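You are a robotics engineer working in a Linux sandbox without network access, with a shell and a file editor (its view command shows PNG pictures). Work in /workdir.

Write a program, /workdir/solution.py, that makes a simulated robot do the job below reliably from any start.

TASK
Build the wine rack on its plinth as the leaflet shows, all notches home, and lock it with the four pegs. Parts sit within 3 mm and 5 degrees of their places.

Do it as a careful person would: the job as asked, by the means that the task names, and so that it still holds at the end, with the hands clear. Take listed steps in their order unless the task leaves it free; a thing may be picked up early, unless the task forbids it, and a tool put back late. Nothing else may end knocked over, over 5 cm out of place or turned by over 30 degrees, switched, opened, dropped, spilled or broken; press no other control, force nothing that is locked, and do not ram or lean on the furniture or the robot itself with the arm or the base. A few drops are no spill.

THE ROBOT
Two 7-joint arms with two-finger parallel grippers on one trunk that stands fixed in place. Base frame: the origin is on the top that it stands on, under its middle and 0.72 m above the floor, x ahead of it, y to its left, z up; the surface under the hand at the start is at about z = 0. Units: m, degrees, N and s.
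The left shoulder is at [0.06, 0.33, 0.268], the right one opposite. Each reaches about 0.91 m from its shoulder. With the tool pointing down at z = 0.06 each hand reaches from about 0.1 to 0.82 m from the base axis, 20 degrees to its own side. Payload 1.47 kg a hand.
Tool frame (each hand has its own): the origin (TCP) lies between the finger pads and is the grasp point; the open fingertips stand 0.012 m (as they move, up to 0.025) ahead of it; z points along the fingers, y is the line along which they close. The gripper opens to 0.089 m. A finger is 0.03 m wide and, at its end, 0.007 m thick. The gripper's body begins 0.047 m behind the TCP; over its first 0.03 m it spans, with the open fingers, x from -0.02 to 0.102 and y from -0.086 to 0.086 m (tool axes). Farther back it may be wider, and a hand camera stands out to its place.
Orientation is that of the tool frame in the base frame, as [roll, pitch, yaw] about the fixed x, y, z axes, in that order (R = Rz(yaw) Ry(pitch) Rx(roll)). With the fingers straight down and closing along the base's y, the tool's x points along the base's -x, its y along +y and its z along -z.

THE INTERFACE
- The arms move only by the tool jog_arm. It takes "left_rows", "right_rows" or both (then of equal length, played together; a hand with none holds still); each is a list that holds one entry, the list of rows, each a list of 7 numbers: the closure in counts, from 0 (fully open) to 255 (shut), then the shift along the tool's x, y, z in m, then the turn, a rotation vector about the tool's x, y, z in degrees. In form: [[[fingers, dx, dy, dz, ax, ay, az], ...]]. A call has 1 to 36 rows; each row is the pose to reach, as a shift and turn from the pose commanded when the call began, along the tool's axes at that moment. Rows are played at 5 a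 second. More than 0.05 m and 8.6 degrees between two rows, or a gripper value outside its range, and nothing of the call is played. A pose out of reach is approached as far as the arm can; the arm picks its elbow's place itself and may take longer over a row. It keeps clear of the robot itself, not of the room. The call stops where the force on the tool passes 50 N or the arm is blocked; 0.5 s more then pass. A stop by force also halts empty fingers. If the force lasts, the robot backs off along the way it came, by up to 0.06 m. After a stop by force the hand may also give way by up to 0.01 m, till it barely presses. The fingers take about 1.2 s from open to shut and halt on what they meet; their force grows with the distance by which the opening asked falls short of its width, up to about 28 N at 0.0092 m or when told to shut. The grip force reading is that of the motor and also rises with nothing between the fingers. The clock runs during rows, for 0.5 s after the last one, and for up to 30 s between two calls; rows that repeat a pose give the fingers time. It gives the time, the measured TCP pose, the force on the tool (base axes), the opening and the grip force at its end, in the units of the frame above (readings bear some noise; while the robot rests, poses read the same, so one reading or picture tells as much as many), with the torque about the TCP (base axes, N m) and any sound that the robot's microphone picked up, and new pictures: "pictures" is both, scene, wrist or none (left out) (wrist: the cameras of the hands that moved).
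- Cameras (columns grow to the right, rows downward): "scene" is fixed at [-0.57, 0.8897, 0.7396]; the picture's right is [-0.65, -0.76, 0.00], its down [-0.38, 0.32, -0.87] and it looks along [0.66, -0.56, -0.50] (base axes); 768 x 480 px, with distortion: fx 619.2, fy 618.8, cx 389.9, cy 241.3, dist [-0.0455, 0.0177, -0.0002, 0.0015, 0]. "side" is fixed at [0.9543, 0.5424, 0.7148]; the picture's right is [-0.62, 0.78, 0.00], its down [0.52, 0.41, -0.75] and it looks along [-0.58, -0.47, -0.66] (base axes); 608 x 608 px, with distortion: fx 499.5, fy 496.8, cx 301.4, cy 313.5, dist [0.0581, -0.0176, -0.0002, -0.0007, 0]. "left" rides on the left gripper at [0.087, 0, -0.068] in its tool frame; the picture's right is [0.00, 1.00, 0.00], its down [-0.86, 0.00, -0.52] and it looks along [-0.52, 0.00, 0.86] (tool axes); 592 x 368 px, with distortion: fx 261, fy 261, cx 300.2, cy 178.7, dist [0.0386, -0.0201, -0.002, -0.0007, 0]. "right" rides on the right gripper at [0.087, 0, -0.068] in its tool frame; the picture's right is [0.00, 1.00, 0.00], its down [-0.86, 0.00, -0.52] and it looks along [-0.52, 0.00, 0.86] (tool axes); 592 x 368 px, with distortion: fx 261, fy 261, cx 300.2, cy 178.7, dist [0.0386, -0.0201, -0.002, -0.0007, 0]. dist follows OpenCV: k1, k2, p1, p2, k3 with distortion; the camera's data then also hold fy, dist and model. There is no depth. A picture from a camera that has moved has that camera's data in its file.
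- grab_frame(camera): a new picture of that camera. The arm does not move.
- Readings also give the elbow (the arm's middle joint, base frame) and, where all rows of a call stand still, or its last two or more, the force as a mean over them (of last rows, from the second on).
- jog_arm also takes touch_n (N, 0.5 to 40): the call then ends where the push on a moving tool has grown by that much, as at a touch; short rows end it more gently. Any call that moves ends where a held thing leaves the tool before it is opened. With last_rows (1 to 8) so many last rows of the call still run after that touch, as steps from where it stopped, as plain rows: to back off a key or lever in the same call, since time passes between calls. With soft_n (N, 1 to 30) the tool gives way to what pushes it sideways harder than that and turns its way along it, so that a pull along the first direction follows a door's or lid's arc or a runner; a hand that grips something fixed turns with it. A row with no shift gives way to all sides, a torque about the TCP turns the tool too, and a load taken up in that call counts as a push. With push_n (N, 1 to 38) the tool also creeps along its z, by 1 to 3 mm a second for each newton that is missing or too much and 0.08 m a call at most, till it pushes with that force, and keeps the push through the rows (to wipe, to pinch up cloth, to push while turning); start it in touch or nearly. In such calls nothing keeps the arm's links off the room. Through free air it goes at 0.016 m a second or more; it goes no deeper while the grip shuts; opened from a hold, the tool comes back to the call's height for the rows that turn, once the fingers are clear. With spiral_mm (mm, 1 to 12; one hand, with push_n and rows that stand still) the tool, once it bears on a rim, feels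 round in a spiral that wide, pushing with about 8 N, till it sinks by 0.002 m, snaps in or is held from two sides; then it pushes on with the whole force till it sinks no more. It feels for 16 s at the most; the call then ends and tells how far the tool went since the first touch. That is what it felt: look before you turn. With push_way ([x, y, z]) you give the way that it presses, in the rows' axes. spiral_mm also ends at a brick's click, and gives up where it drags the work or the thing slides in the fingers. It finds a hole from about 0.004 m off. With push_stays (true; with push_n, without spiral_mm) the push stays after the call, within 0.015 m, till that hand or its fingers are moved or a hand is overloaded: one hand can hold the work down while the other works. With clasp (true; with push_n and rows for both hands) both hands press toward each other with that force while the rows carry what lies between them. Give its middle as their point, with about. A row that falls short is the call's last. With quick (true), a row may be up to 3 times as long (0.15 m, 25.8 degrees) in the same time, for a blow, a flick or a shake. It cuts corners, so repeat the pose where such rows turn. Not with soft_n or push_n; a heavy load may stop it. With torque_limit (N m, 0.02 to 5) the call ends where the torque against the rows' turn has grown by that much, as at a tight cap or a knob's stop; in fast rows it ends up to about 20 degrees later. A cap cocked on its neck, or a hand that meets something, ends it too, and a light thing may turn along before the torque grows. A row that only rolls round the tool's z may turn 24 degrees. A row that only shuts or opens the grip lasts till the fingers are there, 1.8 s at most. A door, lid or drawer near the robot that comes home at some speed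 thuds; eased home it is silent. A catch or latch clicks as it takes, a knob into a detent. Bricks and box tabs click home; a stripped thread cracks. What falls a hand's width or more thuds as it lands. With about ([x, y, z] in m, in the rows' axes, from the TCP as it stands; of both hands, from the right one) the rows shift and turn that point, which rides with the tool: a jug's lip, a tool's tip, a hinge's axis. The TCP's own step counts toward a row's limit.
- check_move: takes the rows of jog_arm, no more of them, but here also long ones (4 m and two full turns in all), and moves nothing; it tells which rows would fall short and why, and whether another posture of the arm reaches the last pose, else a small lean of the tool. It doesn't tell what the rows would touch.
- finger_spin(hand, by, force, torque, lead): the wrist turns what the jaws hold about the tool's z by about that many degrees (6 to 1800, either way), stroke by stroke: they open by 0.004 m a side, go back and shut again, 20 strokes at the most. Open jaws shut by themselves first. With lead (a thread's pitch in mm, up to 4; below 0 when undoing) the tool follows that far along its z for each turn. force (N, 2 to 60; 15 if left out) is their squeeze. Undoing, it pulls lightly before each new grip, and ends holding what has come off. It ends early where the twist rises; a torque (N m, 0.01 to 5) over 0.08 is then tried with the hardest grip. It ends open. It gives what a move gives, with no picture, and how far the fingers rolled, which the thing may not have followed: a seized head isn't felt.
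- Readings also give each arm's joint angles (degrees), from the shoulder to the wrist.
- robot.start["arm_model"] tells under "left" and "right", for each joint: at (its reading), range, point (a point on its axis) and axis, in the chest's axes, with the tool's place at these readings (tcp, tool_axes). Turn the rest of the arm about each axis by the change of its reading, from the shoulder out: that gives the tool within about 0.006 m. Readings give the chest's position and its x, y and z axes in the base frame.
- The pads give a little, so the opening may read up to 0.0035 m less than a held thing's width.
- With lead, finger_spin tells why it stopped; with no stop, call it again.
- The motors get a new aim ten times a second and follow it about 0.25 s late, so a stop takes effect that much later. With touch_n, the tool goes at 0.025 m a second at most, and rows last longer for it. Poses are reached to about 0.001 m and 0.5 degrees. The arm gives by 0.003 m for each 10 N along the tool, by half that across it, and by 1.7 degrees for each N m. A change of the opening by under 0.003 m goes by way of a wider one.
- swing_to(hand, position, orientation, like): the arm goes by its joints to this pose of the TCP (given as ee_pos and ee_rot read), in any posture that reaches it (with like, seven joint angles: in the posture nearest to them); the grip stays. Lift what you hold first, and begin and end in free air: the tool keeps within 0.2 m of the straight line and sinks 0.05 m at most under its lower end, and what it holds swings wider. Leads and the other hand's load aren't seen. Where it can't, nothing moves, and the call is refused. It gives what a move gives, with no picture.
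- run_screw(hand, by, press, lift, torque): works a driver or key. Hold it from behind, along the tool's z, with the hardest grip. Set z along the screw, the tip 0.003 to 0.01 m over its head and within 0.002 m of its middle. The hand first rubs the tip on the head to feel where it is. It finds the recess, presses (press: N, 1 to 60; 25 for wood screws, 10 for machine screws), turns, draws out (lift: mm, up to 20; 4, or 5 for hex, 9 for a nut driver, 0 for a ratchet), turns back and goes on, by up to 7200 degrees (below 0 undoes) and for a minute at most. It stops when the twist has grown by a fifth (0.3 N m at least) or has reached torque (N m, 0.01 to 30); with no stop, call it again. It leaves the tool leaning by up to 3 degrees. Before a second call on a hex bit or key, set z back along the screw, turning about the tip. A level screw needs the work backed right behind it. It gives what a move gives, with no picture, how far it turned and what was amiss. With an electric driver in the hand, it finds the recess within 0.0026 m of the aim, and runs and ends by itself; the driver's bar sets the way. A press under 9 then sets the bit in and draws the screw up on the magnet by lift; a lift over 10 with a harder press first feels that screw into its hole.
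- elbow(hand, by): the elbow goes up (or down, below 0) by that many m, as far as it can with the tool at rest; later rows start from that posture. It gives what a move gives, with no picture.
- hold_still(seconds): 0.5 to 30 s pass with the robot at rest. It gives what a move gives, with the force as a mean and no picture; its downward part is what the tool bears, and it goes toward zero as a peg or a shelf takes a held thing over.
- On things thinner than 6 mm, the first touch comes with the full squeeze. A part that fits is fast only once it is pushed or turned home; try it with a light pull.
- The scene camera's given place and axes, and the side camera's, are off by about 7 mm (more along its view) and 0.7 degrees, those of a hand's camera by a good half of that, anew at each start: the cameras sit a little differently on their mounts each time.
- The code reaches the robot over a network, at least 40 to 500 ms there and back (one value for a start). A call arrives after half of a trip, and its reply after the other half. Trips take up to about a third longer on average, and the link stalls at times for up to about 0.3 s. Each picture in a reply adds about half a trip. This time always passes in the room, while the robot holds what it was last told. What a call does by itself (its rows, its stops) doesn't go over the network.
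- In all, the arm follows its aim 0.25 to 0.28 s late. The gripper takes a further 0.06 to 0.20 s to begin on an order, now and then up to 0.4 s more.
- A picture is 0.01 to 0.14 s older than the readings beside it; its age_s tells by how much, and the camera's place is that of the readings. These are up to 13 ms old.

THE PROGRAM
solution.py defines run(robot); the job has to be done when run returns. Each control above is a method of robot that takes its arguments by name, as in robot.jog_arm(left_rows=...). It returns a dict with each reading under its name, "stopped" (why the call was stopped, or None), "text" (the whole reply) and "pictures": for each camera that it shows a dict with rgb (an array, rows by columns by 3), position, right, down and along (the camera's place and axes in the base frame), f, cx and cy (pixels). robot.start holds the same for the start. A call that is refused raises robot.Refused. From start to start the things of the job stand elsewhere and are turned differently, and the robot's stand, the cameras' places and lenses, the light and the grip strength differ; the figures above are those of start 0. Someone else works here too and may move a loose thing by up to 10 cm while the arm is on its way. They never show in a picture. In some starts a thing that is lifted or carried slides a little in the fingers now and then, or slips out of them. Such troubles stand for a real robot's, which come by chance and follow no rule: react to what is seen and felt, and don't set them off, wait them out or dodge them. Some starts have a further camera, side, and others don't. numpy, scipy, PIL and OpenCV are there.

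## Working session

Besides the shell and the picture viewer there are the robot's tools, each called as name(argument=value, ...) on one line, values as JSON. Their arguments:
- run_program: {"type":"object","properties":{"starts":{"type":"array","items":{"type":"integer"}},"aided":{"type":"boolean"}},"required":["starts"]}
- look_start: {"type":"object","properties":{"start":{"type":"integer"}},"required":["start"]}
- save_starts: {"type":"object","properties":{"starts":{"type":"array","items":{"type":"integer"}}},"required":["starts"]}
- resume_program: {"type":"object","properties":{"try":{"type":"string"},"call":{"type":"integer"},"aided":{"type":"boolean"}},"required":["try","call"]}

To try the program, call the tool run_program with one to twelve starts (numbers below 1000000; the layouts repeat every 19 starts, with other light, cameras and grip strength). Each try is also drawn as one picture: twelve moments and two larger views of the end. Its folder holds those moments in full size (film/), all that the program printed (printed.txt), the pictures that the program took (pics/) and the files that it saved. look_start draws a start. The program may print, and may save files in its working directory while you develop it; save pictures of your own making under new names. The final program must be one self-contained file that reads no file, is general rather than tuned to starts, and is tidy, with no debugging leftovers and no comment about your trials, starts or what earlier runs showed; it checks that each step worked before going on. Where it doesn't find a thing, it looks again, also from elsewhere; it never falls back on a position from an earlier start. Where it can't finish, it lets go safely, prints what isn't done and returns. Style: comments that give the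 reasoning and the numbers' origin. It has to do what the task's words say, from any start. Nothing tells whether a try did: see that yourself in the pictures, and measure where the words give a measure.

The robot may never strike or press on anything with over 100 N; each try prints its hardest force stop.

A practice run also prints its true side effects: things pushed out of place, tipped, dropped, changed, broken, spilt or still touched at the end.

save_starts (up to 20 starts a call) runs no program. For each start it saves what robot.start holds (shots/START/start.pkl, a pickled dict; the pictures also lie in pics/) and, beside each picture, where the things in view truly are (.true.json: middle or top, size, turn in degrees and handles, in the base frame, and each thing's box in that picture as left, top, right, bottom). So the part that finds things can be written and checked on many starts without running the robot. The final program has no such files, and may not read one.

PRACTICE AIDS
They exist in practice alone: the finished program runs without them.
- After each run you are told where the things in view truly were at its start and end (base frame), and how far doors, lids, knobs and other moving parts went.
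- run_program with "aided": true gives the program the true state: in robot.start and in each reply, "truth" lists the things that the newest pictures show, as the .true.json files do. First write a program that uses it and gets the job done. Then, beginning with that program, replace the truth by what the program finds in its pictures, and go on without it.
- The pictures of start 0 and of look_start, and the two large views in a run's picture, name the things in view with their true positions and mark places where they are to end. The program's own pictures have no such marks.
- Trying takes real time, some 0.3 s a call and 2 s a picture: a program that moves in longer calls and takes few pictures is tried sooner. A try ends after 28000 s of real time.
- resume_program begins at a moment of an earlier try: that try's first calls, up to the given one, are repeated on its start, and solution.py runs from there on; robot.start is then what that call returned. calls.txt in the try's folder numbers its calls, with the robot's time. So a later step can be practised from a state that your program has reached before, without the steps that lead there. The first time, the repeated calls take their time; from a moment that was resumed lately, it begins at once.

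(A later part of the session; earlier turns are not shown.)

```bash
cd /workdir; cat src/0*.py src/10_math.py src/20_kin.py src/30_shapes.py
```

```text
import collections
import contextlib
import functools
import itertools
import math

import cv2
import numpy as np
from scipy.linalg import block_diag
from scipy.spatial.transform import Rotation

X, Y, Z = np.eye(3)
HANDS = ("left", "right")


# ---------------------------------------------------------------- poses
# A pose is a 4 x 4 matrix; lengths are in metres, angles in degrees unless a name says otherwise.

def pose(position=(0, 0, 0), rotation=np.eye(3)):
    t = np.eye(4)
    t[:3, :3], t[:3, 3] = rotation, position
    return t


def shift(x=0.0, y=0.0, z=0.0):
    return pose((x, y, z))


def turn(axis, degrees):
    return pose(rotation=cv2.Rodrigues(np.asarray(axis, float) * math.radians(degrees))[0])


def twist(v):
    """The pose for a small motion: v holds a shift and a rotation vector in radians."""
    return pose(v[:3], cv2.Rodrigues(np.array(v[3:], float))[0])


def untwist(t):
    return np.r_[t[:3, 3], Rotation.from_matrix(t[:3, :3]).as_rotvec()]


def inverse(t):
    return pose(-t[:3, :3].T @ t[:3, 3], t[:3, :3].T)


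def apply(t, points):
    return np.asarray(points, float) @ t[:3, :3].T + t[:3, 3]


def apply_all(poses, points):
    poses = np.asarray(poses)
    return points @ poses[:, :3, :3].transpose(0, 2, 1) + poses[:, None, :3, 3]


def unit(v):
    return v / np.maximum(np.linalg.norm(v, axis=-1, keepdims=True), 1e-12)


def flat(x, y, z, yaw):
    return shift(x, y, z) @ turn(Z, yaw)


def yaw_of(t):
    return math.degrees(math.atan2(t[1, 0], t[0, 0]))


def wrap(degrees, period=360.0):
    return (degrees + period / 2) % period - period / 2


def apart(a, b):
    """Distance and angle between two poses."""
    v = untwist(inverse(a) @ b)
    return np.linalg.norm(v[:3]), math.degrees(np.linalg.norm(v[3:]))


def blend(a, b, share):
    return a @ twist(untwist(inverse(a) @ b) * share)


def other(hand):
    return HANDS[1 - HANDS.index(hand)]


DOWN = pose(rotation=np.diag([1.0, -1.0, -1.0]))  # fingers straight down, hand camera toward +x


# ---------------------------------------------------------------- kinematics

def spin(axis, radians):
    """Rotation matrices about one axis for an array of angles."""
    k = np.cross(np.eye(3), axis)
    a = np.asarray(radians)[..., None, None]
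    return np.eye(3) + np.sin(a) * k + (1 - np.cos(a)) * (k @ k)


class Arm:
    """One arm's geometry, taken from arm_model and turned back to all joints at zero (stretched upward).

    The robot's own solver lets the elbow drift on long turns, so postures are chosen here, always with
    the elbow in the upright plane through the shoulder (third joint at zero)."""

    def __init__(self, model, chest):
        self.limits = np.array(model["range"], float)
        t, axes, points = chest, [], []
        for at, point, axis in zip(model["at"], model["point"], model["axis"]):
            axes.append(np.round(t[:3, :3] @ axis))  # at zero each axis lies along one of the base's
            points.append(apply(t, point))
            t = t @ shift(*point) @ turn(unit(np.array(axis)), -at) @ inverse(shift(*point))
        self.axes, self.points = np.array(axes), np.array(points)
        self.tool = pose(apply(t, model["tcp"]), np.round(t[:3, :3] @ np.array(model["tool_axes"]).T))
        self.shoulder = self.points[1]
        self.upper, self.fore = self.points[3] - self.points[1], self.points[5] - self.points[3]
        self.offset, _, self.length = self.tool[:3, 3] - self.points[5]

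    def links(self, q):
        """For postures (n, 7): how each link has moved from its place at zero, (n, 7, 4, 4)."""
        q = np.radians(np.atleast_2d(q))
        out, t = np.zeros((len(q), 7, 4, 4)), np.eye(4)
        for j in range(7):
            step = np.tile(np.eye(4), (len(q), 1, 1))
            step[:, :3, :3] = spin(self.axes[j], q[:, j])
            step[:, :3, 3] = self.points[j] - step[:, :3, :3] @ self.points[j]
            out[:, j] = t = t @ step
        return out

    def forward(self, q):
        return self.links(q)[:, 6] @ self.tool

    def _reach(self, wrist):
        """First, second and fourth joint (radians) for wrist centres, and the cosine of the elbow's bend."""
        d = wrist - self.shoulder
        a, b = np.linalg.norm(self.upper), np.linalg.norm(self.fore)
        lean_a, lean_b = math.atan2(self.upper[0], self.upper[2]), math.atan2(self.fore[0], self.fore[2])
        cosine = ((d ** 2).sum(-1) - a * a - b * b) / (2 * a * b)
        bend = np.arccos(np.clip(cosine, -1, 1))
        lift = np.arctan2(np.hypot(d[..., 0], d[..., 1]), d[..., 2])
        lift = lift - np.arctan2(b * np.sin(bend), a + b * np.cos(bend))
        return np.arctan2(d[..., 1], d[..., 0]), lift - lean_a, bend + lean_a - lean_b, cosine

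    def postures(self, tool):
        """All postures for a tool pose that keep clear of joint ends and singular places.

        The wrist centre lies on a circle round the tool's axis; it is right where the forearm lies in
        the plane of that axis and the centre, which a scan round the circle finds."""
        r, z = tool[:3, :3], tool[:3, 2]

        def trial(angle):
            out = np.cos(angle)[:, None] * r[:, 0] + np.sin(angle)[:, None] * r[:, 1]
            q1, q2, q4, cosine = self._reach(tool[:3, 3] - self.length * z - self.offset * out)
            forearm = np.c_[np.sin(q2 + q4) * np.cos(q1), np.sin(q2 + q4) * np.sin(q1), np.cos(q2 + q4)]
            across = np.cos(angle)[:, None] * r[:, 1] - np.sin(angle)[:, None] * r[:, 0]
            return (forearm * across).sum(1), q1, q2, q4, cosine, forearm, out, across

        angle = np.linspace(-np.pi, np.pi, 121) + 1e-4
        miss = trial(angle)[0]
        i = np.flatnonzero(miss[:-1] * miss[1:] < 0)
        angle = angle[i] + (angle[1] - angle[0]) * miss[i] / (miss[i] - miss[i + 1])
        miss, q1, q2, q4, cosine, forearm, out, across = trial(angle)
        level = np.c_[-np.sin(q1), np.cos(q1), 0 * q1]
        q5 = np.arctan2((np.cross(level, across) * forearm).sum(1), (level * across).sum(1))
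        q6 = np.arctan2(-(forearm * out).sum(1), forearm @ z)
        q7 = math.atan2(self.tool[1, 0], self.tool[0, 0]) + angle
        q = np.degrees(np.c_[q1, q2, 0 * q1, q4, q5, q6, -q7]) * self.axes.sum(1)
        q[:, 6] = wrap(q[:, 6])
        good = (cosine < 0.965) & (cosine > -1) & (abs(miss) < 0.01) & (abs(q[:, 5]) > 12)  # elbow bent by 15
        good &= abs(q[:, 4]) < 130  # with the forearm rolled right over, swing_to often finds no way
        good &= ((q > self.limits[:, 0] + 6) & (q < self.limits[:, 1] - 6)).all(1)
        return q[good]

    def posture(self, tool, near=None):
        """The posture nearest to another, else the one with the least rolled forearm; None out of reach."""
        found = self.postures(tool)
        if not len(found):
            return None
        return found[np.argmin(abs(found[:, 4]) if near is None else abs(found - near).sum(1))]


# ---------------------------------------------------------------- the things
# All sizes were measured in rectified close-ups from the hand cameras. A wooden part has x along it, y across
# its thickness and z up, with the origin in the middle of its lower side.

THICK = 0.014
NOTCH_WIDTH, NOTCH_DEPTH = 0.0146, 0.0105
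RAIL_SPAN, SIDE_SPAN = 0.148, 0.065  # from the middle to the notches, on a rail and on the short parts
PLINTH_TOP, GROOVE_FLOOR = 0.021, 0.013
HOLDER_FLOOR = 0.006
PEG_SHAFT, PEG_HEAD, PEG_RADIUS = 0.040, 0.014, 0.009
LEAFLET_UP = np.array([0, 0.5, 0.866])


def line_marks(a, b, face, other_face, step):
    """Marks along a straight edge: rows of point, direction and the normals of the two faces that meet there."""
    a, b = np.array(a, float), np.array(b, float)
    count = max(2, round(np.linalg.norm(b - a) / step))
    return [np.r_[a + (b - a) * (i + 0.7) / (count + 0.4), unit(b - a), face, other_face] for i in range(count)]


def prism_marks(outline, y0, y1, step):
    """Marks on the edges of an outline in x and z (counter-clockwise) that is drawn out from y0 to y1."""
    corners = np.array([(x, 0.0, z) for x, z in outline])
    normals = np.cross(Y, unit(np.roll(corners, -1, 0) - corners))
    marks = []
    for a, b, normal, before in zip(corners, np.roll(corners, -1, 0), normals, np.roll(normals, 1, 0)):
        marks += line_marks(a + y0 * Y, b + y0 * Y, normal, -Y, step)
        marks += line_marks(a + y1 * Y, b + y1 * Y, normal, Y, step)
        if normal @ before < 0.9:  # a real corner, not a facet of a curve
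            marks += line_marks(a + y0 * Y, a + y1 * Y, normal, before, min(step, (y1 - y0) / 3))
    return marks


def box_marks(box, step):
    x0, x1, y0, y1, z0, z1 = box
    return prism_marks([(x0, z0), (x1, z0), (x1, z1), (x0, z1)], y0, y1, step)


def hole_marks(x, y, z, radius=0.004):
    outward = [np.array([math.cos(a), math.sin(a), 0]) for a in np.arange(8) * np.pi / 4]
    return [np.r_[np.array([x, y, z]) + radius * d, np.cross(Z, d), Z, -d] for d in outward]


class Shape:
    """A kind of thing: its colour, marks on its edges for the cameras, and boxes that fill it."""

    def __init__(self, name, colour, marks, boxes):
        self.name, self.colour, self.marks = name, colour, np.array(marks)
        self.boxes = np.array(boxes, float).reshape(-1, 3, 2)
        self.low, self.high = self.boxes[..., 0].min(0), self.boxes[..., 1].max(0)
        self.middle, self.bounds = (self.low + self.high) / 2, np.c_[self.low, self.high]

    def marks_from(self, eye):
        return self.marks[(((eye - self.marks[:, :3])[:, None] * self.marks[:, 6:].reshape(-1, 2, 3)).sum(2) > 0).any(1)]

    def distance(self, points):
        """Distance of points in the shape's own frame from it, below zero inside."""
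        over = np.maximum(self.boxes[..., 0] - points[..., None, :], points[..., None, :] - self.boxes[..., 1])
        return (np.linalg.norm(np.maximum(over, 0), axis=-1) + np.minimum(over.max(-1), 0)).min(-1)

    def balls(self):
        """Balls (x, y, z, radius) that stand for the part while it is carried."""
        xs = np.linspace(self.low[0] + 0.006, self.high[0] - 0.006, round(self.high[0] / 0.009))
        zs = np.linspace(0.006, self.high[2] - 0.006, round(self.high[2] / 0.02) + 1)
        points = np.array([(x, 0, z) for x in xs for z in zs])
        points = points[self.distance(points) < 0]
        return np.c_[points, np.full(len(points), THICK / 2)]


class Peg(Shape):
    """Round about z, with the origin under the head and the tip toward -z."""

    OUTLINE = np.array([(0, -0.0395), (0.0024, -0.0395), (0.0036, -0.030), (0.0036, 0), (PEG_RADIUS, 0),
                        (PEG_RADIUS, 0.0115), (0.0065, PEG_HEAD), (0, PEG_HEAD)])  # radius and height

    def __init__(self):
        head = [(-x, x, -y, y, 0, z) for x, y, z in ((0.0084, 0.0032, 0.0115), (0.0032, 0.0084, 0.0115),
                                                     (0.0063, 0.0063, 0.0115), (0.0046, 0.0046, PEG_HEAD))]
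        super().__init__("peg", "yellow", [], [(-0.0025, 0.0025, -0.0025, 0.0025, -PEG_SHAFT, 0)] + head)

    def marks_from(self, eye):
        """A round thing's outline moves with the eye: two lines along shaft and head, and stretches of the rims."""
        toward = unit(eye * (1, 1, 0))
        side, marks = np.cross(Z, toward), []
        if np.linalg.norm(eye[:2]) > 0.3 * abs(eye[2]):  # seen end on, the lines shrink to nothing
            for ((r0, z0), (r1, z1)), s in itertools.product(self.OUTLINE[[[1, 2], [2, 3], [4, 5]]], (side, -side)):
                marks += line_marks(r0 * s + z0 * Z, r1 * s + z1 * Z, toward, unit(s - 0.5 * toward), 0.003)
        normals = unit(np.diff(self.OUTLINE, axis=0)[:, ::-1] * (1, -1))
        for i in (1, 4, 5, 6):
            for angle in np.linspace(0, 2 * np.pi, 8 if i == 1 else 18, endpoint=False):
                section = np.array([toward * math.cos(angle) + side * math.sin(angle), Z])
                point, faces = self.OUTLINE[i] @ section, normals[i - 1:i + 1] @ section
                if np.prod(faces @ (eye - point)) < 0:  # one face shows and the other does not
                    marks.append(np.r_[point, np.cross(Z, section[0]), faces.ravel()])
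        return np.reshape(marks, (-1, 12))

    def balls(self):
        return np.array([(0, 0, 0.007, 0.009)] + [(0, 0, z, 0.0037) for z in np.linspace(-0.036, -0.004, 6)])


def wooden_part(name, colour, half, height, span, below, above, bevel=False, scallops=(), holes=False):
    """A board of the kit, from its half length and height and what is cut into it."""
    a, b = span - NOTCH_WIDTH / 2, span + NOTCH_WIDTH / 2
    lower = [(a, 0), (a, NOTCH_DEPTH), (b, NOTCH_DEPTH), (b, 0)] if below else []
    upper = [(b, height), (b, height - NOTCH_DEPTH), (a, height - NOTCH_DEPTH), (a, height)] if above else []
    end = [(half, 0), (half, height - 0.010), (half - 0.0118, height)] if bevel else [(half, 0), (half, height)]
    right = lower + end + upper
    radius, rim = 0.0408, 0.0353  # a scallop is 70.6 mm wide and 20.3 mm deep
    arcs = [(c + x, height - 0.0203 + radius - math.sqrt(radius ** 2 - x * x))
            for c in scallops for x in np.linspace(rim, -rim, 7)]
    marks = prism_marks(right + arcs + [(-x, z) for x, z in right[::-1]], -THICK / 2, THICK / 2, 0.008)
    web = (NOTCH_DEPTH * below, height - NOTCH_DEPTH * above)
    pieces = [(-a, a, 0, height - 0.020 * bool(scallops))]
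    for s in (-1, 1):
        pieces += [(*sorted((s * a, s * b)), *web), (*sorted((s * b, s * half)), 0, height - 0.005 * bevel)]
        if scallops:
            pieces += [(*sorted((s * x0, s * x1)), 0, z) for x0, x1, z in
                       ((0.0353, 0.0538, height), (0.025, 0.064, 0.032), (0.1244, a, height), (0.114, a, 0.032))]
        if holes:
            marks += hole_marks(s * span, 0, web[1])
    return Shape(name, colour, marks, [(x0, x1, -THICK / 2, THICK / 2, z0, z1) for x0, x1, z0, z1 in pieces])


def plinth_shape():
    """x runs along the rails. The grooves are 15 x 181 mm."""
    marks = box_marks((-0.178, 0.178, -0.104, 0.104, 0, PLINTH_TOP), 0.012)
    boxes = [(-0.178, 0.178, -0.104, 0.104, 0, GROOVE_FLOOR), (-0.1404, 0.1404, -0.104, 0.104, 0, PLINTH_TOP)]
    for s in (-1, 1):
        boxes += [(*sorted((s * 0.1556, s * 0.178)), -0.104, 0.104, 0, PLINTH_TOP),
                  (-0.178, 0.178, *sorted((s * 0.0906, s * 0.104)), 0, PLINTH_TOP)]
        for t in (-1, 1):
            x, y = s * RAIL_SPAN, t * 0.0906
            marks += line_marks((x - 0.0076, y, PLINTH_TOP), (x + 0.0076, y, PLINTH_TOP), Z, -t * Y, 0.005)
    return Shape("plinth", "yellow", marks, boxes)


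def leaflet_shape():
    """A 423 x 305 mm board that leans back (toward +y) at 60 degrees from its lower edge, on a foot."""
    up = LEAFLET_UP
    face, half, top = np.cross(X, up), 0.2115 * X, 0.305 * up
    marks = line_marks(-half, half, face, -up, 0.02) + line_marks(top - half, top + half, face, up, 0.02)
    marks += line_marks(half, top + half, face, X, 0.02) + line_marks(-half, top - half, face, -X, 0.02)
    boxes = [(-0.212, 0.212, z * 0.577, 0.192 - 0.13 * z, z, z + 0.0102) for z in np.arange(26) * 0.0102]
    return Shape("leaflet", "white", marks, boxes)


def bench_shape():
    """The table (1.30 x 0.78 m) with the wall at its +x end and the 0.15 m partition along its +y side.

    Behind the partition there is another table, whose things are lower than it."""
    marks = line_marks((-0.65, -0.391, 0), (0.65, -0.391, 0), Z, -Y, 0.04)
    marks += line_marks((-0.65, 0.391, 0), (0.65, 0.391, 0), Z, Y, 0.04)
    marks += line_marks((-0.65, -0.391, 0), (-0.65, 0.391, 0), Z, -X, 0.04)
    marks += line_marks((0.65, -0.391, 0), (0.65, 0.391, 0), Z, X, 0.04)
    return Shape("bench", "table", marks, [(-0.65, 0.65, -0.391, 0.391, -0.2, 0), (-0.65, 0.66, 0.391, 0.41, 0, 0.15),
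                                           (0.68, 1.0, -2, 2, -0.2, 2), (-0.65, 0.66, 0.41, 1.0, -0.2, 0.0)])


def holder_shape(name, slots, pitch, lug_at, lug_top):
    """A plate with two rows of lugs (16 mm wide, at y = +-lug_at) between which parts stand."""
    half, side = (slots - 1) * pitch / 2 + 0.016, lug_at + 0.008
    boxes = [(-half, half, -side, side, 0, HOLDER_FLOOR)]
    walls = [-half] + [(i - (slots - 1) / 2) * pitch + s * 0.0082 for i in range(slots) for s in (-1, 1)] + [half]
    boxes += [(x0, x1, y - 0.008, y + 0.008, HOLDER_FLOOR, lug_top)
              for x0, x1 in zip(walls[::2], walls[1::2]) for y in (-lug_at, lug_at)]
    marks = box_marks(boxes[0], 0.015) + [m for b in boxes[1:] for m in box_marks(b, 0.02) if m[2] > lug_top - 1e-6]
    return Shape(name, "grey", marks, boxes)


RUNNER = wooden_part("runner", "red", 0.090, 0.030, SIDE_SPAN, False, True)
PANEL = wooden_part("side panel", "red", 0.090, 0.106, SIDE_SPAN, True, True)
BAR = wooden_part("top bar", "brown", 0.090, 0.034, SIDE_SPAN, True, False, bevel=True, holes=True)
RAIL = wooden_part("rail", "yellow", 0.172, 0.044, RAIL_SPAN, True, True, scallops=(0.0891, 0, -0.0891), holes=True)
PEG, PLINTH, LEAFLET, BENCH = Peg(), plinth_shape(), leaflet_shape(), bench_shape()
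BLOCK = Shape("peg block", "grey", box_marks((-0.1, 0.1, -0.014, 0.014, 0, 0.032), 0.012),
              [(-0.1, 0.1, -0.014, 0.014, 0, 0.032)])
HOLDERS = (holder_shape("rail holder", 6, 0.042, 0.092, 0.017), holder_shape("bar holder", 4, 0.042, 0.042, 0.014),
           holder_shape("panel holder", 4, 0.052, 0.042, 0.028))
LAYERS = (RUNNER, RAIL, PANEL, RAIL, PANEL, RAIL, BAR)  # steps 2 to 8 of the leaflet, two parts each


class Body:
    """One thing in the room. Once it is built in, it has the plinth as its base and moves with that."""

    def __init__(self, shape, where, base=None):
        self.shape, self.base, self.pose = shape, base, where

    @property
    def pose(self):
        return self.on_base if self.base is None else self.base.pose @ self.on_base

    @pose.setter
    def pose(self, where):
        self.on_base = where if self.base is None else inverse(self.base.pose) @ where

    @property
    def middle(self):
        return apply(self.pose, self.shape.middle)

    def distance(self, points):
        return self.shape.distance(apply(inverse(self.pose), points))

    def __str__(self):
        return "%s at (%.3f, %.3f, %.3f)" % (self.shape.name, *self.middle)cat: 'src/0*.py': No such file or directory
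```

```bash
cd /workdir; cat src/40_motion.py
```

```text
# ---------------------------------------------------------------- the robot's own shape, as balls (x, y, z, radius)

OPEN = 0.0888
# The camera mast between the arms: foot, bracket and the pole that leans backward.
MAST = np.array([(0, 0, z, r) for z, r in ((0.008, 0.052), (0.034, 0.051), (0.06, 0.04))]
                + [(x, y, 0.09, 0.016) for x in np.arange(-0.009, 0.06, 0.016) for y in (-0.017, 0, 0.017)]
                + [(x, 0, 0.095, 0.04) for x in (-0.1, -0.07, -0.04)]
                + [(-0.26 * (z - 0.12), 0, z, 0.03) for z in np.arange(0.12, 0.8, 0.035)])


def tip_ahead(gap):
    """How far the fingertips stand ahead of the TCP: each swings on a 55 mm link, upright at an 18 mm gap."""
    return math.sqrt(0.055 ** 2 - (gap / 2 - 0.009) ** 2) - 0.0299


def counts_for(gap):
    return float(np.clip(255 * (1 - gap / 0.089), 0, 255))


def finger_boxes(gap):
    """Pads (7 mm thick), their backs (13 mm) and the knuckles, in the tool's frame."""
    tip, g = tip_ahead(gap), gap / 2
    sizes = ((0.016, g, g + 0.007, tip - 0.040, tip), (0.010, g, g + 0.013, tip - 0.040, tip - 0.011),
             (0.015, g + 0.002, g + 0.018, tip - 0.070, tip - 0.037), (0.009, g + 0.01, g + 0.036, tip - 0.07, tip - 0.046))
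    return np.array([[(-x, x), sorted((s * y0, s * y1)), (z0, z1)] for x, y0, y1, z0, z1 in sizes for s in (-1, 1)])


@functools.lru_cache(64)
def hand_balls(gap):
    tip, g = tip_ahead(gap), gap / 2
    balls = [(0.092, 0, -0.083, 0.024), (0.06, 0, -0.105, 0.014), (-0.045, 0, -0.09, 0.023), (-0.045, 0, -0.11, 0.023)]
    for s in (-1, 1):
        balls += [(x, s * (g + 0.0035), tip - back, 0.0035) for x in (-0.012, -0.004, 0.004, 0.012)
                  for back in (0.0035, 0.011, 0.02, 0.03)]
        balls += [(x, s * (g + 0.007), tip - back, 0.0065) for x in (-0.004, 0.004) for back in (0.016, 0.026, 0.036)]
        balls += [(x, s * (g + 0.010), tip - back, 0.010) for x in (-0.006, 0.006) for back in (0.047, 0.06)]
        balls += [(0, s * (g + 0.026), tip - 0.058, 0.011), (0, s * (0.042 + 0.6 * g), -0.045, 0.018)]
        balls += [(x, s * y, -0.062, 0.018) for x in (-0.013, 0.013) for y in (0.013, 0.039)]
        balls += [(0, s * 0.021, z, 0.037) for z in (-0.095, -0.135)]
    return np.array(balls)


def arm_balls(arm):
    """Balls on the links at zero, and the link of each. The joint housings bulge to one side by up to 0.13 m."""
    shoulder, elbow, wrist = arm.points[[1, 3, 5]]
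    rows = [(0, shoulder, 0, (0.01, -0.07), 0, 0.058), (1, shoulder, 0, (0, -0.072), 0.065, 0.053),
            (1, shoulder, 0, (0, -0.06), 0.125, 0.053), (1, shoulder, 0, (0,), 0.185, 0.050),
            (2, shoulder, 0.015, (0,), 0.24, 0.050), (2, elbow, 0, (0.01, -0.04, -0.08), 0, 0.052),
            (3, elbow, -0.045, (0, -0.07), 0.045, 0.052), (3, elbow, -0.0775, (0, -0.04), 0.095, 0.052),
            (4, wrist, 0, (0,), -0.18, 0.046), (4, wrist, 0, (0.01,), -0.125, 0.046), (4, wrist, 0, (0.035,), -0.065, 0.047),
            (4, wrist, 0, (0, 0.05), 0, 0.047), (5, wrist, -0.04, (0,), 0, 0.046), (5, wrist, -0.076, (0,), -0.01, 0.05),
            (5, wrist, -0.076, (0,), 0.04, 0.045), (5, wrist, -0.076, (0,), 0.085, 0.05)]
    balls = np.array([(link, *(origin + (x, y, z)), r) for link, origin, x, ys, z, r in rows for y in ys])
    return balls[:, 1:], balls[:, 0].astype(int)


def column_balls(arm):
    """A shoulder and the column under it, with its flange and the plugs behind it."""
    x, y, _ = arm.shoulder
    return np.array([(x, y, z, 0.052) for z in np.arange(0.02, 0.24, 0.035)] + [(x - 0.07, y, 0.02, 0.03), (*arm.shoulder, 0.07)]
                    + [(x + 0.052 * math.cos(a), y + 0.052 * math.sin(a), 0, 0.013) for a in np.arange(0, 6.2, 0.35)])


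def between_balls(centres, radii, balls):
    """Least gap of each set of balls (n, m, 3) from fixed balls."""
    square = (centres ** 2).sum(-1)[..., None] + (balls[:, :3] ** 2).sum(-1) - 2 * centres @ balls[:, :3].T
    return (np.sqrt(np.maximum(square, 0)) - radii[:, None] - balls[:, 3]).min((1, 2))


class Trouble(Exception):
    """A step did not work; the text says what was seen or felt."""


class Mover:
    """Moves the arms through a room of known bodies without touching them."""

    ROOM = 0.022  # kept free on the way: the balls' fit, the bodies' places and the arm's lag are each good to 7 mm

    def __init__(self, robot):
        self.robot, self.last = robot, robot.start
        chest = pose(robot.start["chest position"], np.round(robot.start["chest axes"]).T)
        self.arms = {h: Arm(robot.start["arm_model"][h], chest) for h in HANDS}
        self.arm_balls = {h: arm_balls(self.arms[h]) for h in HANDS}
        # The robot itself stops a hand up to 14 mm short of the other arm's column, but not of its own.
        self.fixed = {h: np.vstack([MAST, column_balls(self.arms[h]), column_balls(self.arms[other(h)]) + (0, 0, 0, 0.012)])
                      for h in HANDS}
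        self.counts = {h: counts_for(self.gap(h)) for h in HANDS}
        self.held = {h: None for h in HANDS}  # (body, its pose in the tool's frame)
        self.bodies, self.lost = [], []  # a lost thing keeps the pose where it was last known
        self.shunned = []  # (hand, posture) that were planned for and did not work out
        self.random = np.random.default_rng(0)

    # ---- readings

    def tool(self, hand):
        rotation = Rotation.from_euler("xyz", self.last[hand + "_ee_rot"], degrees=True).as_matrix()
        return pose(self.last[hand + "_ee_pos"], rotation)

    def joints(self, hand):
        return np.array(self.last[hand + "_joint angles"], float)

    def gap(self, hand):
        return float(self.last[hand + "_finger_gap"])

    def force(self, hand):
        return np.array(self.last[hand + "_wrist_force"], float)

    def record(self, reply):
        """Keeps a call's readings, and breaks off the step if they show that a load is gone."""
        self.last = reply
        for hand, load in self.held.items():
            if load and (self.gap(hand) < 0.004 or "%s hand): the held thing left" % hand in (reply["stopped"] or "")):
                load[0].pose, self.held[hand] = self.tool(hand) @ load[1], None
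                self.lose(load[0])
                raise Trouble("the %s slipped out of the %s hand" % (load[0], hand))

    def lose(self, body):
        self.bodies.remove(body)
        self.lost.append(body)

    # ---- clearance

    def balls(self, hand, postures, gap=None, load=None):
        """Centres (n, m, 3) and radii of an arm's balls, with the hand and its load; and how many are the arm's."""
        links = self.arms[hand].links(postures)
        on_arm, link = self.arm_balls[hand]
        on_tool = hand_balls(self.gap(hand) if gap is None else gap)
        if load is not None:
            carried = load[0].shape.balls
            on_tool = np.vstack([on_tool, np.c_[apply(load[1], carried[:, :3]), carried[:, 3]]])
        tools = links[:, 6] @ self.arms[hand].tool
        centres = [np.einsum("nmij,mj->nmi", links[:, link, :3, :3], on_arm[:, :3]) + links[..., :3, 3][:, link],
                   apply_all(tools, on_tool[:, :3])]
        return np.concatenate(centres, 1), np.r_[on_arm[:, 3], on_tool[:, 3]], len(on_arm)

    def balls_now(self, hand):
        centres, radii, _ = self.balls(hand, self.joints(hand), load=self.held[hand])
        return np.c_[centres[0], radii]

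    def gaps(self, centres, radii, skip=()):
        """The least gap of each set of balls (n, m, 3) from the bodies that are in neither hand; 40 mm at most."""
        least = np.full(len(centres), 0.04)
        low, high = centres.min((0, 1)), centres.max((0, 1))
        middle, span = (low + high) / 2, np.linalg.norm(high - low) / 2 + radii.max() + 0.04
        for body in self.bodies:
            if body in skip or any(h and body is h[0] for h in self.held.values()):
                continue
            where, shape = body.pose, body.shape
            local = (middle - where[:3, 3]) @ where[:3, :3]
            if np.maximum(shape.low - local, local - shape.high).max() < span:
                local = (centres - where[:3, 3]) @ where[:3, :3]
                which, ball = np.nonzero(np.maximum(shape.low - local, local - shape.high).max(-1) < radii + 0.04)
                np.minimum.at(least, which, shape.distance(local[which, ball]) - radii[ball])
        return least

    def clearance(self, hand, postures, gap=None, load=None, skip=(), idle=False, grow=1.0):
        """For each posture the least gap to the bodies, the robot's fixed parts and, with `idle`, the other arm."""
        centres, radii, on_arm = self.balls(hand, postures, gap, load)
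        link = self.arm_balls[hand][1]
        least = self.gaps(centres, radii * grow, (*skip, load and load[0]))
        outer = np.r_[link >= 2, np.ones(len(radii) - on_arm, bool)]
        least = np.minimum(least, between_balls(centres[:, outer], radii[outer] * grow, self.fixed[hand]))
        for own in np.flatnonzero(link <= 1):  # the hand and its load against the arm's own shoulder and upper arm
            gaps = np.linalg.norm(centres[:, on_arm:] - centres[:, own, None], axis=-1) - radii[on_arm:] - radii[own]
            least = np.minimum(least, gaps.min(1))
        if idle:  # 8 mm more, since the robot refuses a way that its own check finds too near
            least = np.minimum(least, between_balls(centres, radii, self.balls_now(other(hand))) - 0.008)
        return least

    # ---- ways by the joints

    @staticmethod
    def steps(a, b):
        """Postures from a to b, about 20 mm apart at the hand."""
        count = int(abs(b - a) @ (0.6, 0.6, 0.5, 0.5, 0.3, 0.3, 0.2) / 1.5) + 2
        return np.linspace(a, b, count)

    def route(self, hand, start, goal, load=None, idle=False):
        """Postures by which to get from one to another with straight joint moves, or None.

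        The direct way is tried first, then ways over raised, drawn-in postures, then over random ones."""
        gaps = functools.partial(self.clearance, hand, load=load, idle=idle)
        ends = gaps(np.array([start, goal]))
        if ends[1] < 0:
            return None
        nodes = [start, goal]
        floors = [min(self.ROOM, end - 0.002) for end in ends]  # a tight end may be left, but not made tighter
        known = {}

        def free(i, j):
            if (i, j) not in known:
                way = self.steps(nodes[i], nodes[j])
                along = np.minimum(np.arange(len(way)) / 5, 1)
                need = np.minimum(floors[i] + (self.ROOM - floors[i]) * along, floors[j] + (self.ROOM - floors[j]) * along[::-1])
                known[i, j] = known[j, i] = all((gaps(way[k::4]) >= need[k::4]).all() for k in (2, 0, 1, 3) if k < len(way))
            return known[i, j]

        for attempt in range(4):
            if attempt:
                extra = []
                for share, (lean, bend) in itertools.product((0, 0.5, 1), ((-5, 85), (-25, 115), (-45, 135), (10, 60))):
                    q = start + (goal - start) * share
                    extra.append([q[0], lean, 0, bend, q[4] * (attempt == 1), 180 - lean - bend, q[6]])
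                if attempt > 1:
                    extra = np.array(extra * 2) + self.random.normal(size=(24, 7)) * (25, 12, 0, 12, 10, 20, 50)
                extra = np.clip(extra, self.arms[hand].limits[:, 0] + 8, self.arms[hand].limits[:, 1] - 8)
                extra = extra[gaps(extra) >= self.ROOM]
                nodes += list(extra)
                floors += [self.ROOM] * len(extra)
            for _ in range(40):
                path = self._shortest(np.array(nodes), known)
                if path is None:
                    break
                if all(free(i, j) for i, j in zip(path, path[1:])):
                    return [nodes[i] for i in path]
        return None

    @staticmethod
    def _shortest(nodes, known):
        """The shortest chain from node 0 to node 1 over links that are not known to be blocked."""
        cost = np.linalg.norm((nodes[:, None] - nodes) * (1, 1, 1, 1, 0.5, 0.5, 0.3), axis=-1) + 15
        for (i, j), free in known.items():
            if not free:
                cost[i, j] = np.inf
        total, before = np.r_[0, np.full(len(nodes) - 1, np.inf)], np.zeros(len(nodes), int)
        for _ in range(5):
            reach = total[:, None] + cost
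            better = reach.min(0) < total
            total[better], before[better] = reach.min(0)[better], reach.argmin(0)[better]
        if not np.isfinite(total[1]):
            return None
        path = [1]
        while path[-1]:
            path.append(before[path[-1]])
        return path[::-1]

    def retire(self, hand, balls):
        """Takes an arm to a drawn-in or raised posture that is well clear of some balls, on its own side if it can."""
        self.withdraw(hand)
        now, load = self.joints(hand), self.held[hand]
        bends = [(-40, 125), (-20, 110), (-55, 120), (-25, 75)] + [(-30, 45)] * (load is None)
        rests = np.array([(q1, lean, 0, bend, 0, min(180 - lean - bend, 130), np.clip(now[6], -100, 100))
                          for q1 in range(-110, 71, 20) for lean, bend in bends], float)
        rests = rests[self.clearance(hand, rests, load=load, idle=True) > 0.025]
        centres, radii, _ = self.balls(hand, rests, load=load)
        shoulder = (self.arm_balls[hand][1] < 2).sum()  # this can only turn, so it is judged apart from the rest
        room = np.minimum(between_balls(centres[:, :shoulder], radii[:shoulder], balls), 0.05)
        room += np.minimum(between_balls(centres[:, shoulder:], radii[shoulder:], balls), 0.16)
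        for rest in rests[np.argsort(abs(rests - now).sum(1) / 4000 + np.maximum(rests[:, 0], 0) / 2000 - room)][:4]:
            way = self.route(hand, now, rest, load, idle=True)
            if way is not None:
                return self.follow(hand, way)
        return None

    def clear_way(self, hand, goal, then, sight):
        """A route to a posture, with the other arm taken off it, off the postures `then` and off the balls `sight`."""
        load, idle = self.held[hand], other(hand)
        way = self.route(hand, self.joints(hand), goal, load)
        if way is None:
            return None
        postures = np.vstack([goal, *then] + [self.steps(a, b)[::2] for a, b in zip(way, way[1:])])
        centres, radii, _ = self.balls(hand, postures, load=load)
        big = radii > 0.006
        swept = np.c_[centres[:, big].reshape(-1, 3), np.tile(radii[big], len(centres))]
        swept = swept[np.unique(np.round(swept / 0.025), axis=0, return_index=True)[1]]  # one ball to a 25 mm cell
        swept = np.vstack([swept, *sight])
        if between_balls(*self.balls(idle, self.joints(idle), load=self.held[idle])[:2], swept)[0] < 0.06:
            self.retire(idle, swept)
        room = between_balls(centres, radii, self.balls_now(idle))
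        if room[:len(then) + 1].min() < 0.012:
            return None
        return way if room.min() > 0.03 else self.route(hand, self.joints(hand), goal, load, idle=True)

    def go(self, hand, goal, then=(), sight=(), yields=True):
        """Takes an arm to a posture. If the other arm `yields`, it makes way for that and the postures in `then`."""
        self.withdraw(hand)
        if yields:
            way = self.clear_way(hand, goal, then, sight)
            if way is None:  # this arm may be what hems the other in, or be in a corner itself
                self.retire(hand, self.balls_now(other(hand)))
                way = self.clear_way(hand, goal, then, sight)
        else:
            way = self.route(hand, self.joints(hand), goal, self.held[hand], idle=True)
        if way is None:
            self.shunned.append((hand, goal))
            raise Trouble("no free way for the %s arm" % hand)
        self.follow(hand, way)

    def withdraw(self, hand):
        """A hand that is close to things first leaves them in a straight line: along the fingers, or a load upward."""
        load, tool = self.held[hand], self.tool(hand)
        best, way = self.clearance(hand, self.joints(hand), load=load)[0] + 0.002, None
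        directions = [Z, unit(Z - tool[:3, 2])] if load else [-tool[:3, 2], unit(Z - tool[:3, 2]), Z]
        for distance, direction in itertools.product((0.04, 0.08), directions):
            if best > 0.014:
                break
            postures = self.line_postures(hand, [shift(*(direction * distance * s)) @ tool for s in (0.3, 0.6, 1)], self.joints(hand))
            gaps = [-1] if postures is None else self.clearance(hand, postures, load=load)
            if gaps[-1] > best and min(gaps) > min(best, 0.003) - 0.003:
                best, way = gaps[-1], direction * distance
        if way is not None:
            self.slide(hand, way, pace=0.015)

    def follow(self, hand, way):
        for a, b in zip(way, way[1:]):
            self._swing(hand, a, b)

    def _swing(self, hand, a, b):
        """One straight joint move. It is cut up till the tool's arc is well inside what swing_to allows, and also
        if that is refused: the robot's solver often misses a posture from afar, most of all past half a turn."""
        if abs(a - b).max() < 0.3:
            return
        way = np.linspace(a, b, 9)
        tools = self.arms[hand].forward(way)
        arc, turned = tools[:, :3, 3], sum(apart(s, t)[1] for s, t in zip(tools, tools[1:]))
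        bulge = np.linalg.norm(arc - np.linspace(arc[0], arc[-1], 9), axis=1).max()
        if bulge < 0.12 and arc[:, 2].min() > arc[[0, -1], 2].min() - 0.03 and turned < 160:
            angles = Rotation.from_matrix(tools[-1, :3, :3]).as_euler("xyz", degrees=True)
            try:
                reply = self.robot.swing_to(hand=hand, position=arc[-1].tolist(), orientation=angles.tolist(), like=b.tolist())
            except self.robot.Refused as refusal:
                self.note("  refused", a, b)
                if abs(a - b).max() < 15:
                    raise Trouble("the %s arm's swing was refused: %s" % (hand, refusal))
            else:
                self.record(reply)
                if reply["stopped"]:
                    raise Trouble("the %s arm's swing stopped: %s" % (hand, reply["stopped"]))
                return
        middle = max(way[[4, 3, 5]], key=lambda q: min(abs(q[5]), 20))  # not where the wrist is straight
        self._swing(hand, a, middle)
        self._swing(hand, middle, b)

    # ---- straight moves of the tool

    def line_postures(self, hand, tools, near=None):
        """Postures that follow tool poses without a jump, or None."""
        out = []
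        for tool in tools:
            q = self.arms[hand].posture(tool, out[-1] if out else near)
            if q is None or (out and abs(q - out[-1]).max() > 45):
                return None
            out.append(q)
        return np.array(out)

    def jog(self, hand, changes, **options):
        """Plays changes of the tool's pose (twists from where the call begins). Returns why it ended early, or None."""
        rows = [[self.counts[hand], *v[:3].tolist(), *np.degrees(v[3:]).tolist()] for v in changes]
        self.record(self.robot.jog_arm(**{hand + "_rows": [rows]}, **options))
        return self.last["stopped"] or ("out of reach" if "out of reach" in self.last["text"] else None)

    def step(self, hand, change=np.eye(4), gap=None, pace=0.03, rest=0, **options):
        """Moves the tool straight by a change of pose in its own axes, `pace` metres to a row."""
        if gap is not None:
            self.counts[hand] = counts_for(gap)
        v = untwist(change)
        count = min(36 - rest, max(1, math.ceil(max(np.linalg.norm(v[:3]) / pace, np.linalg.norm(v[3:]) / math.radians(6)))))
        return self.jog(hand, [v * min(i, count) / count for i in range(1, count + rest + 1)], **options)

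    def line(self, hand, target, **options):
        """The same, to a pose. Counting from the measured pose takes out the arm's own lasting error."""
        return self.step(hand, inverse(self.tool(hand)) @ target, **options)

    def slide(self, hand, way, **options):
        """The same, by a shift in the base's axes."""
        return self.line(hand, shift(*way) @ self.tool(hand), **options)

    def creep(self, hand, target, away, distances, **options):
        """Nears a pose in stages, from the direction `away`.

        Each move ends about 0.5 mm off at random, on top of a lasting error. So each stage corrects by ever less
        of what the one before has shown, which comes to the mean of them all."""
        planned = None
        for number, distance in enumerate(distances, 1):
            start = self.tool(hand) if planned is None else blend(planned, self.tool(hand), 1 / number)
            planned = shift(*(away * distance)) @ target
            stopped = self.step(hand, inverse(start) @ planned, **options)
            if stopped:
                return stopped
        return None
```

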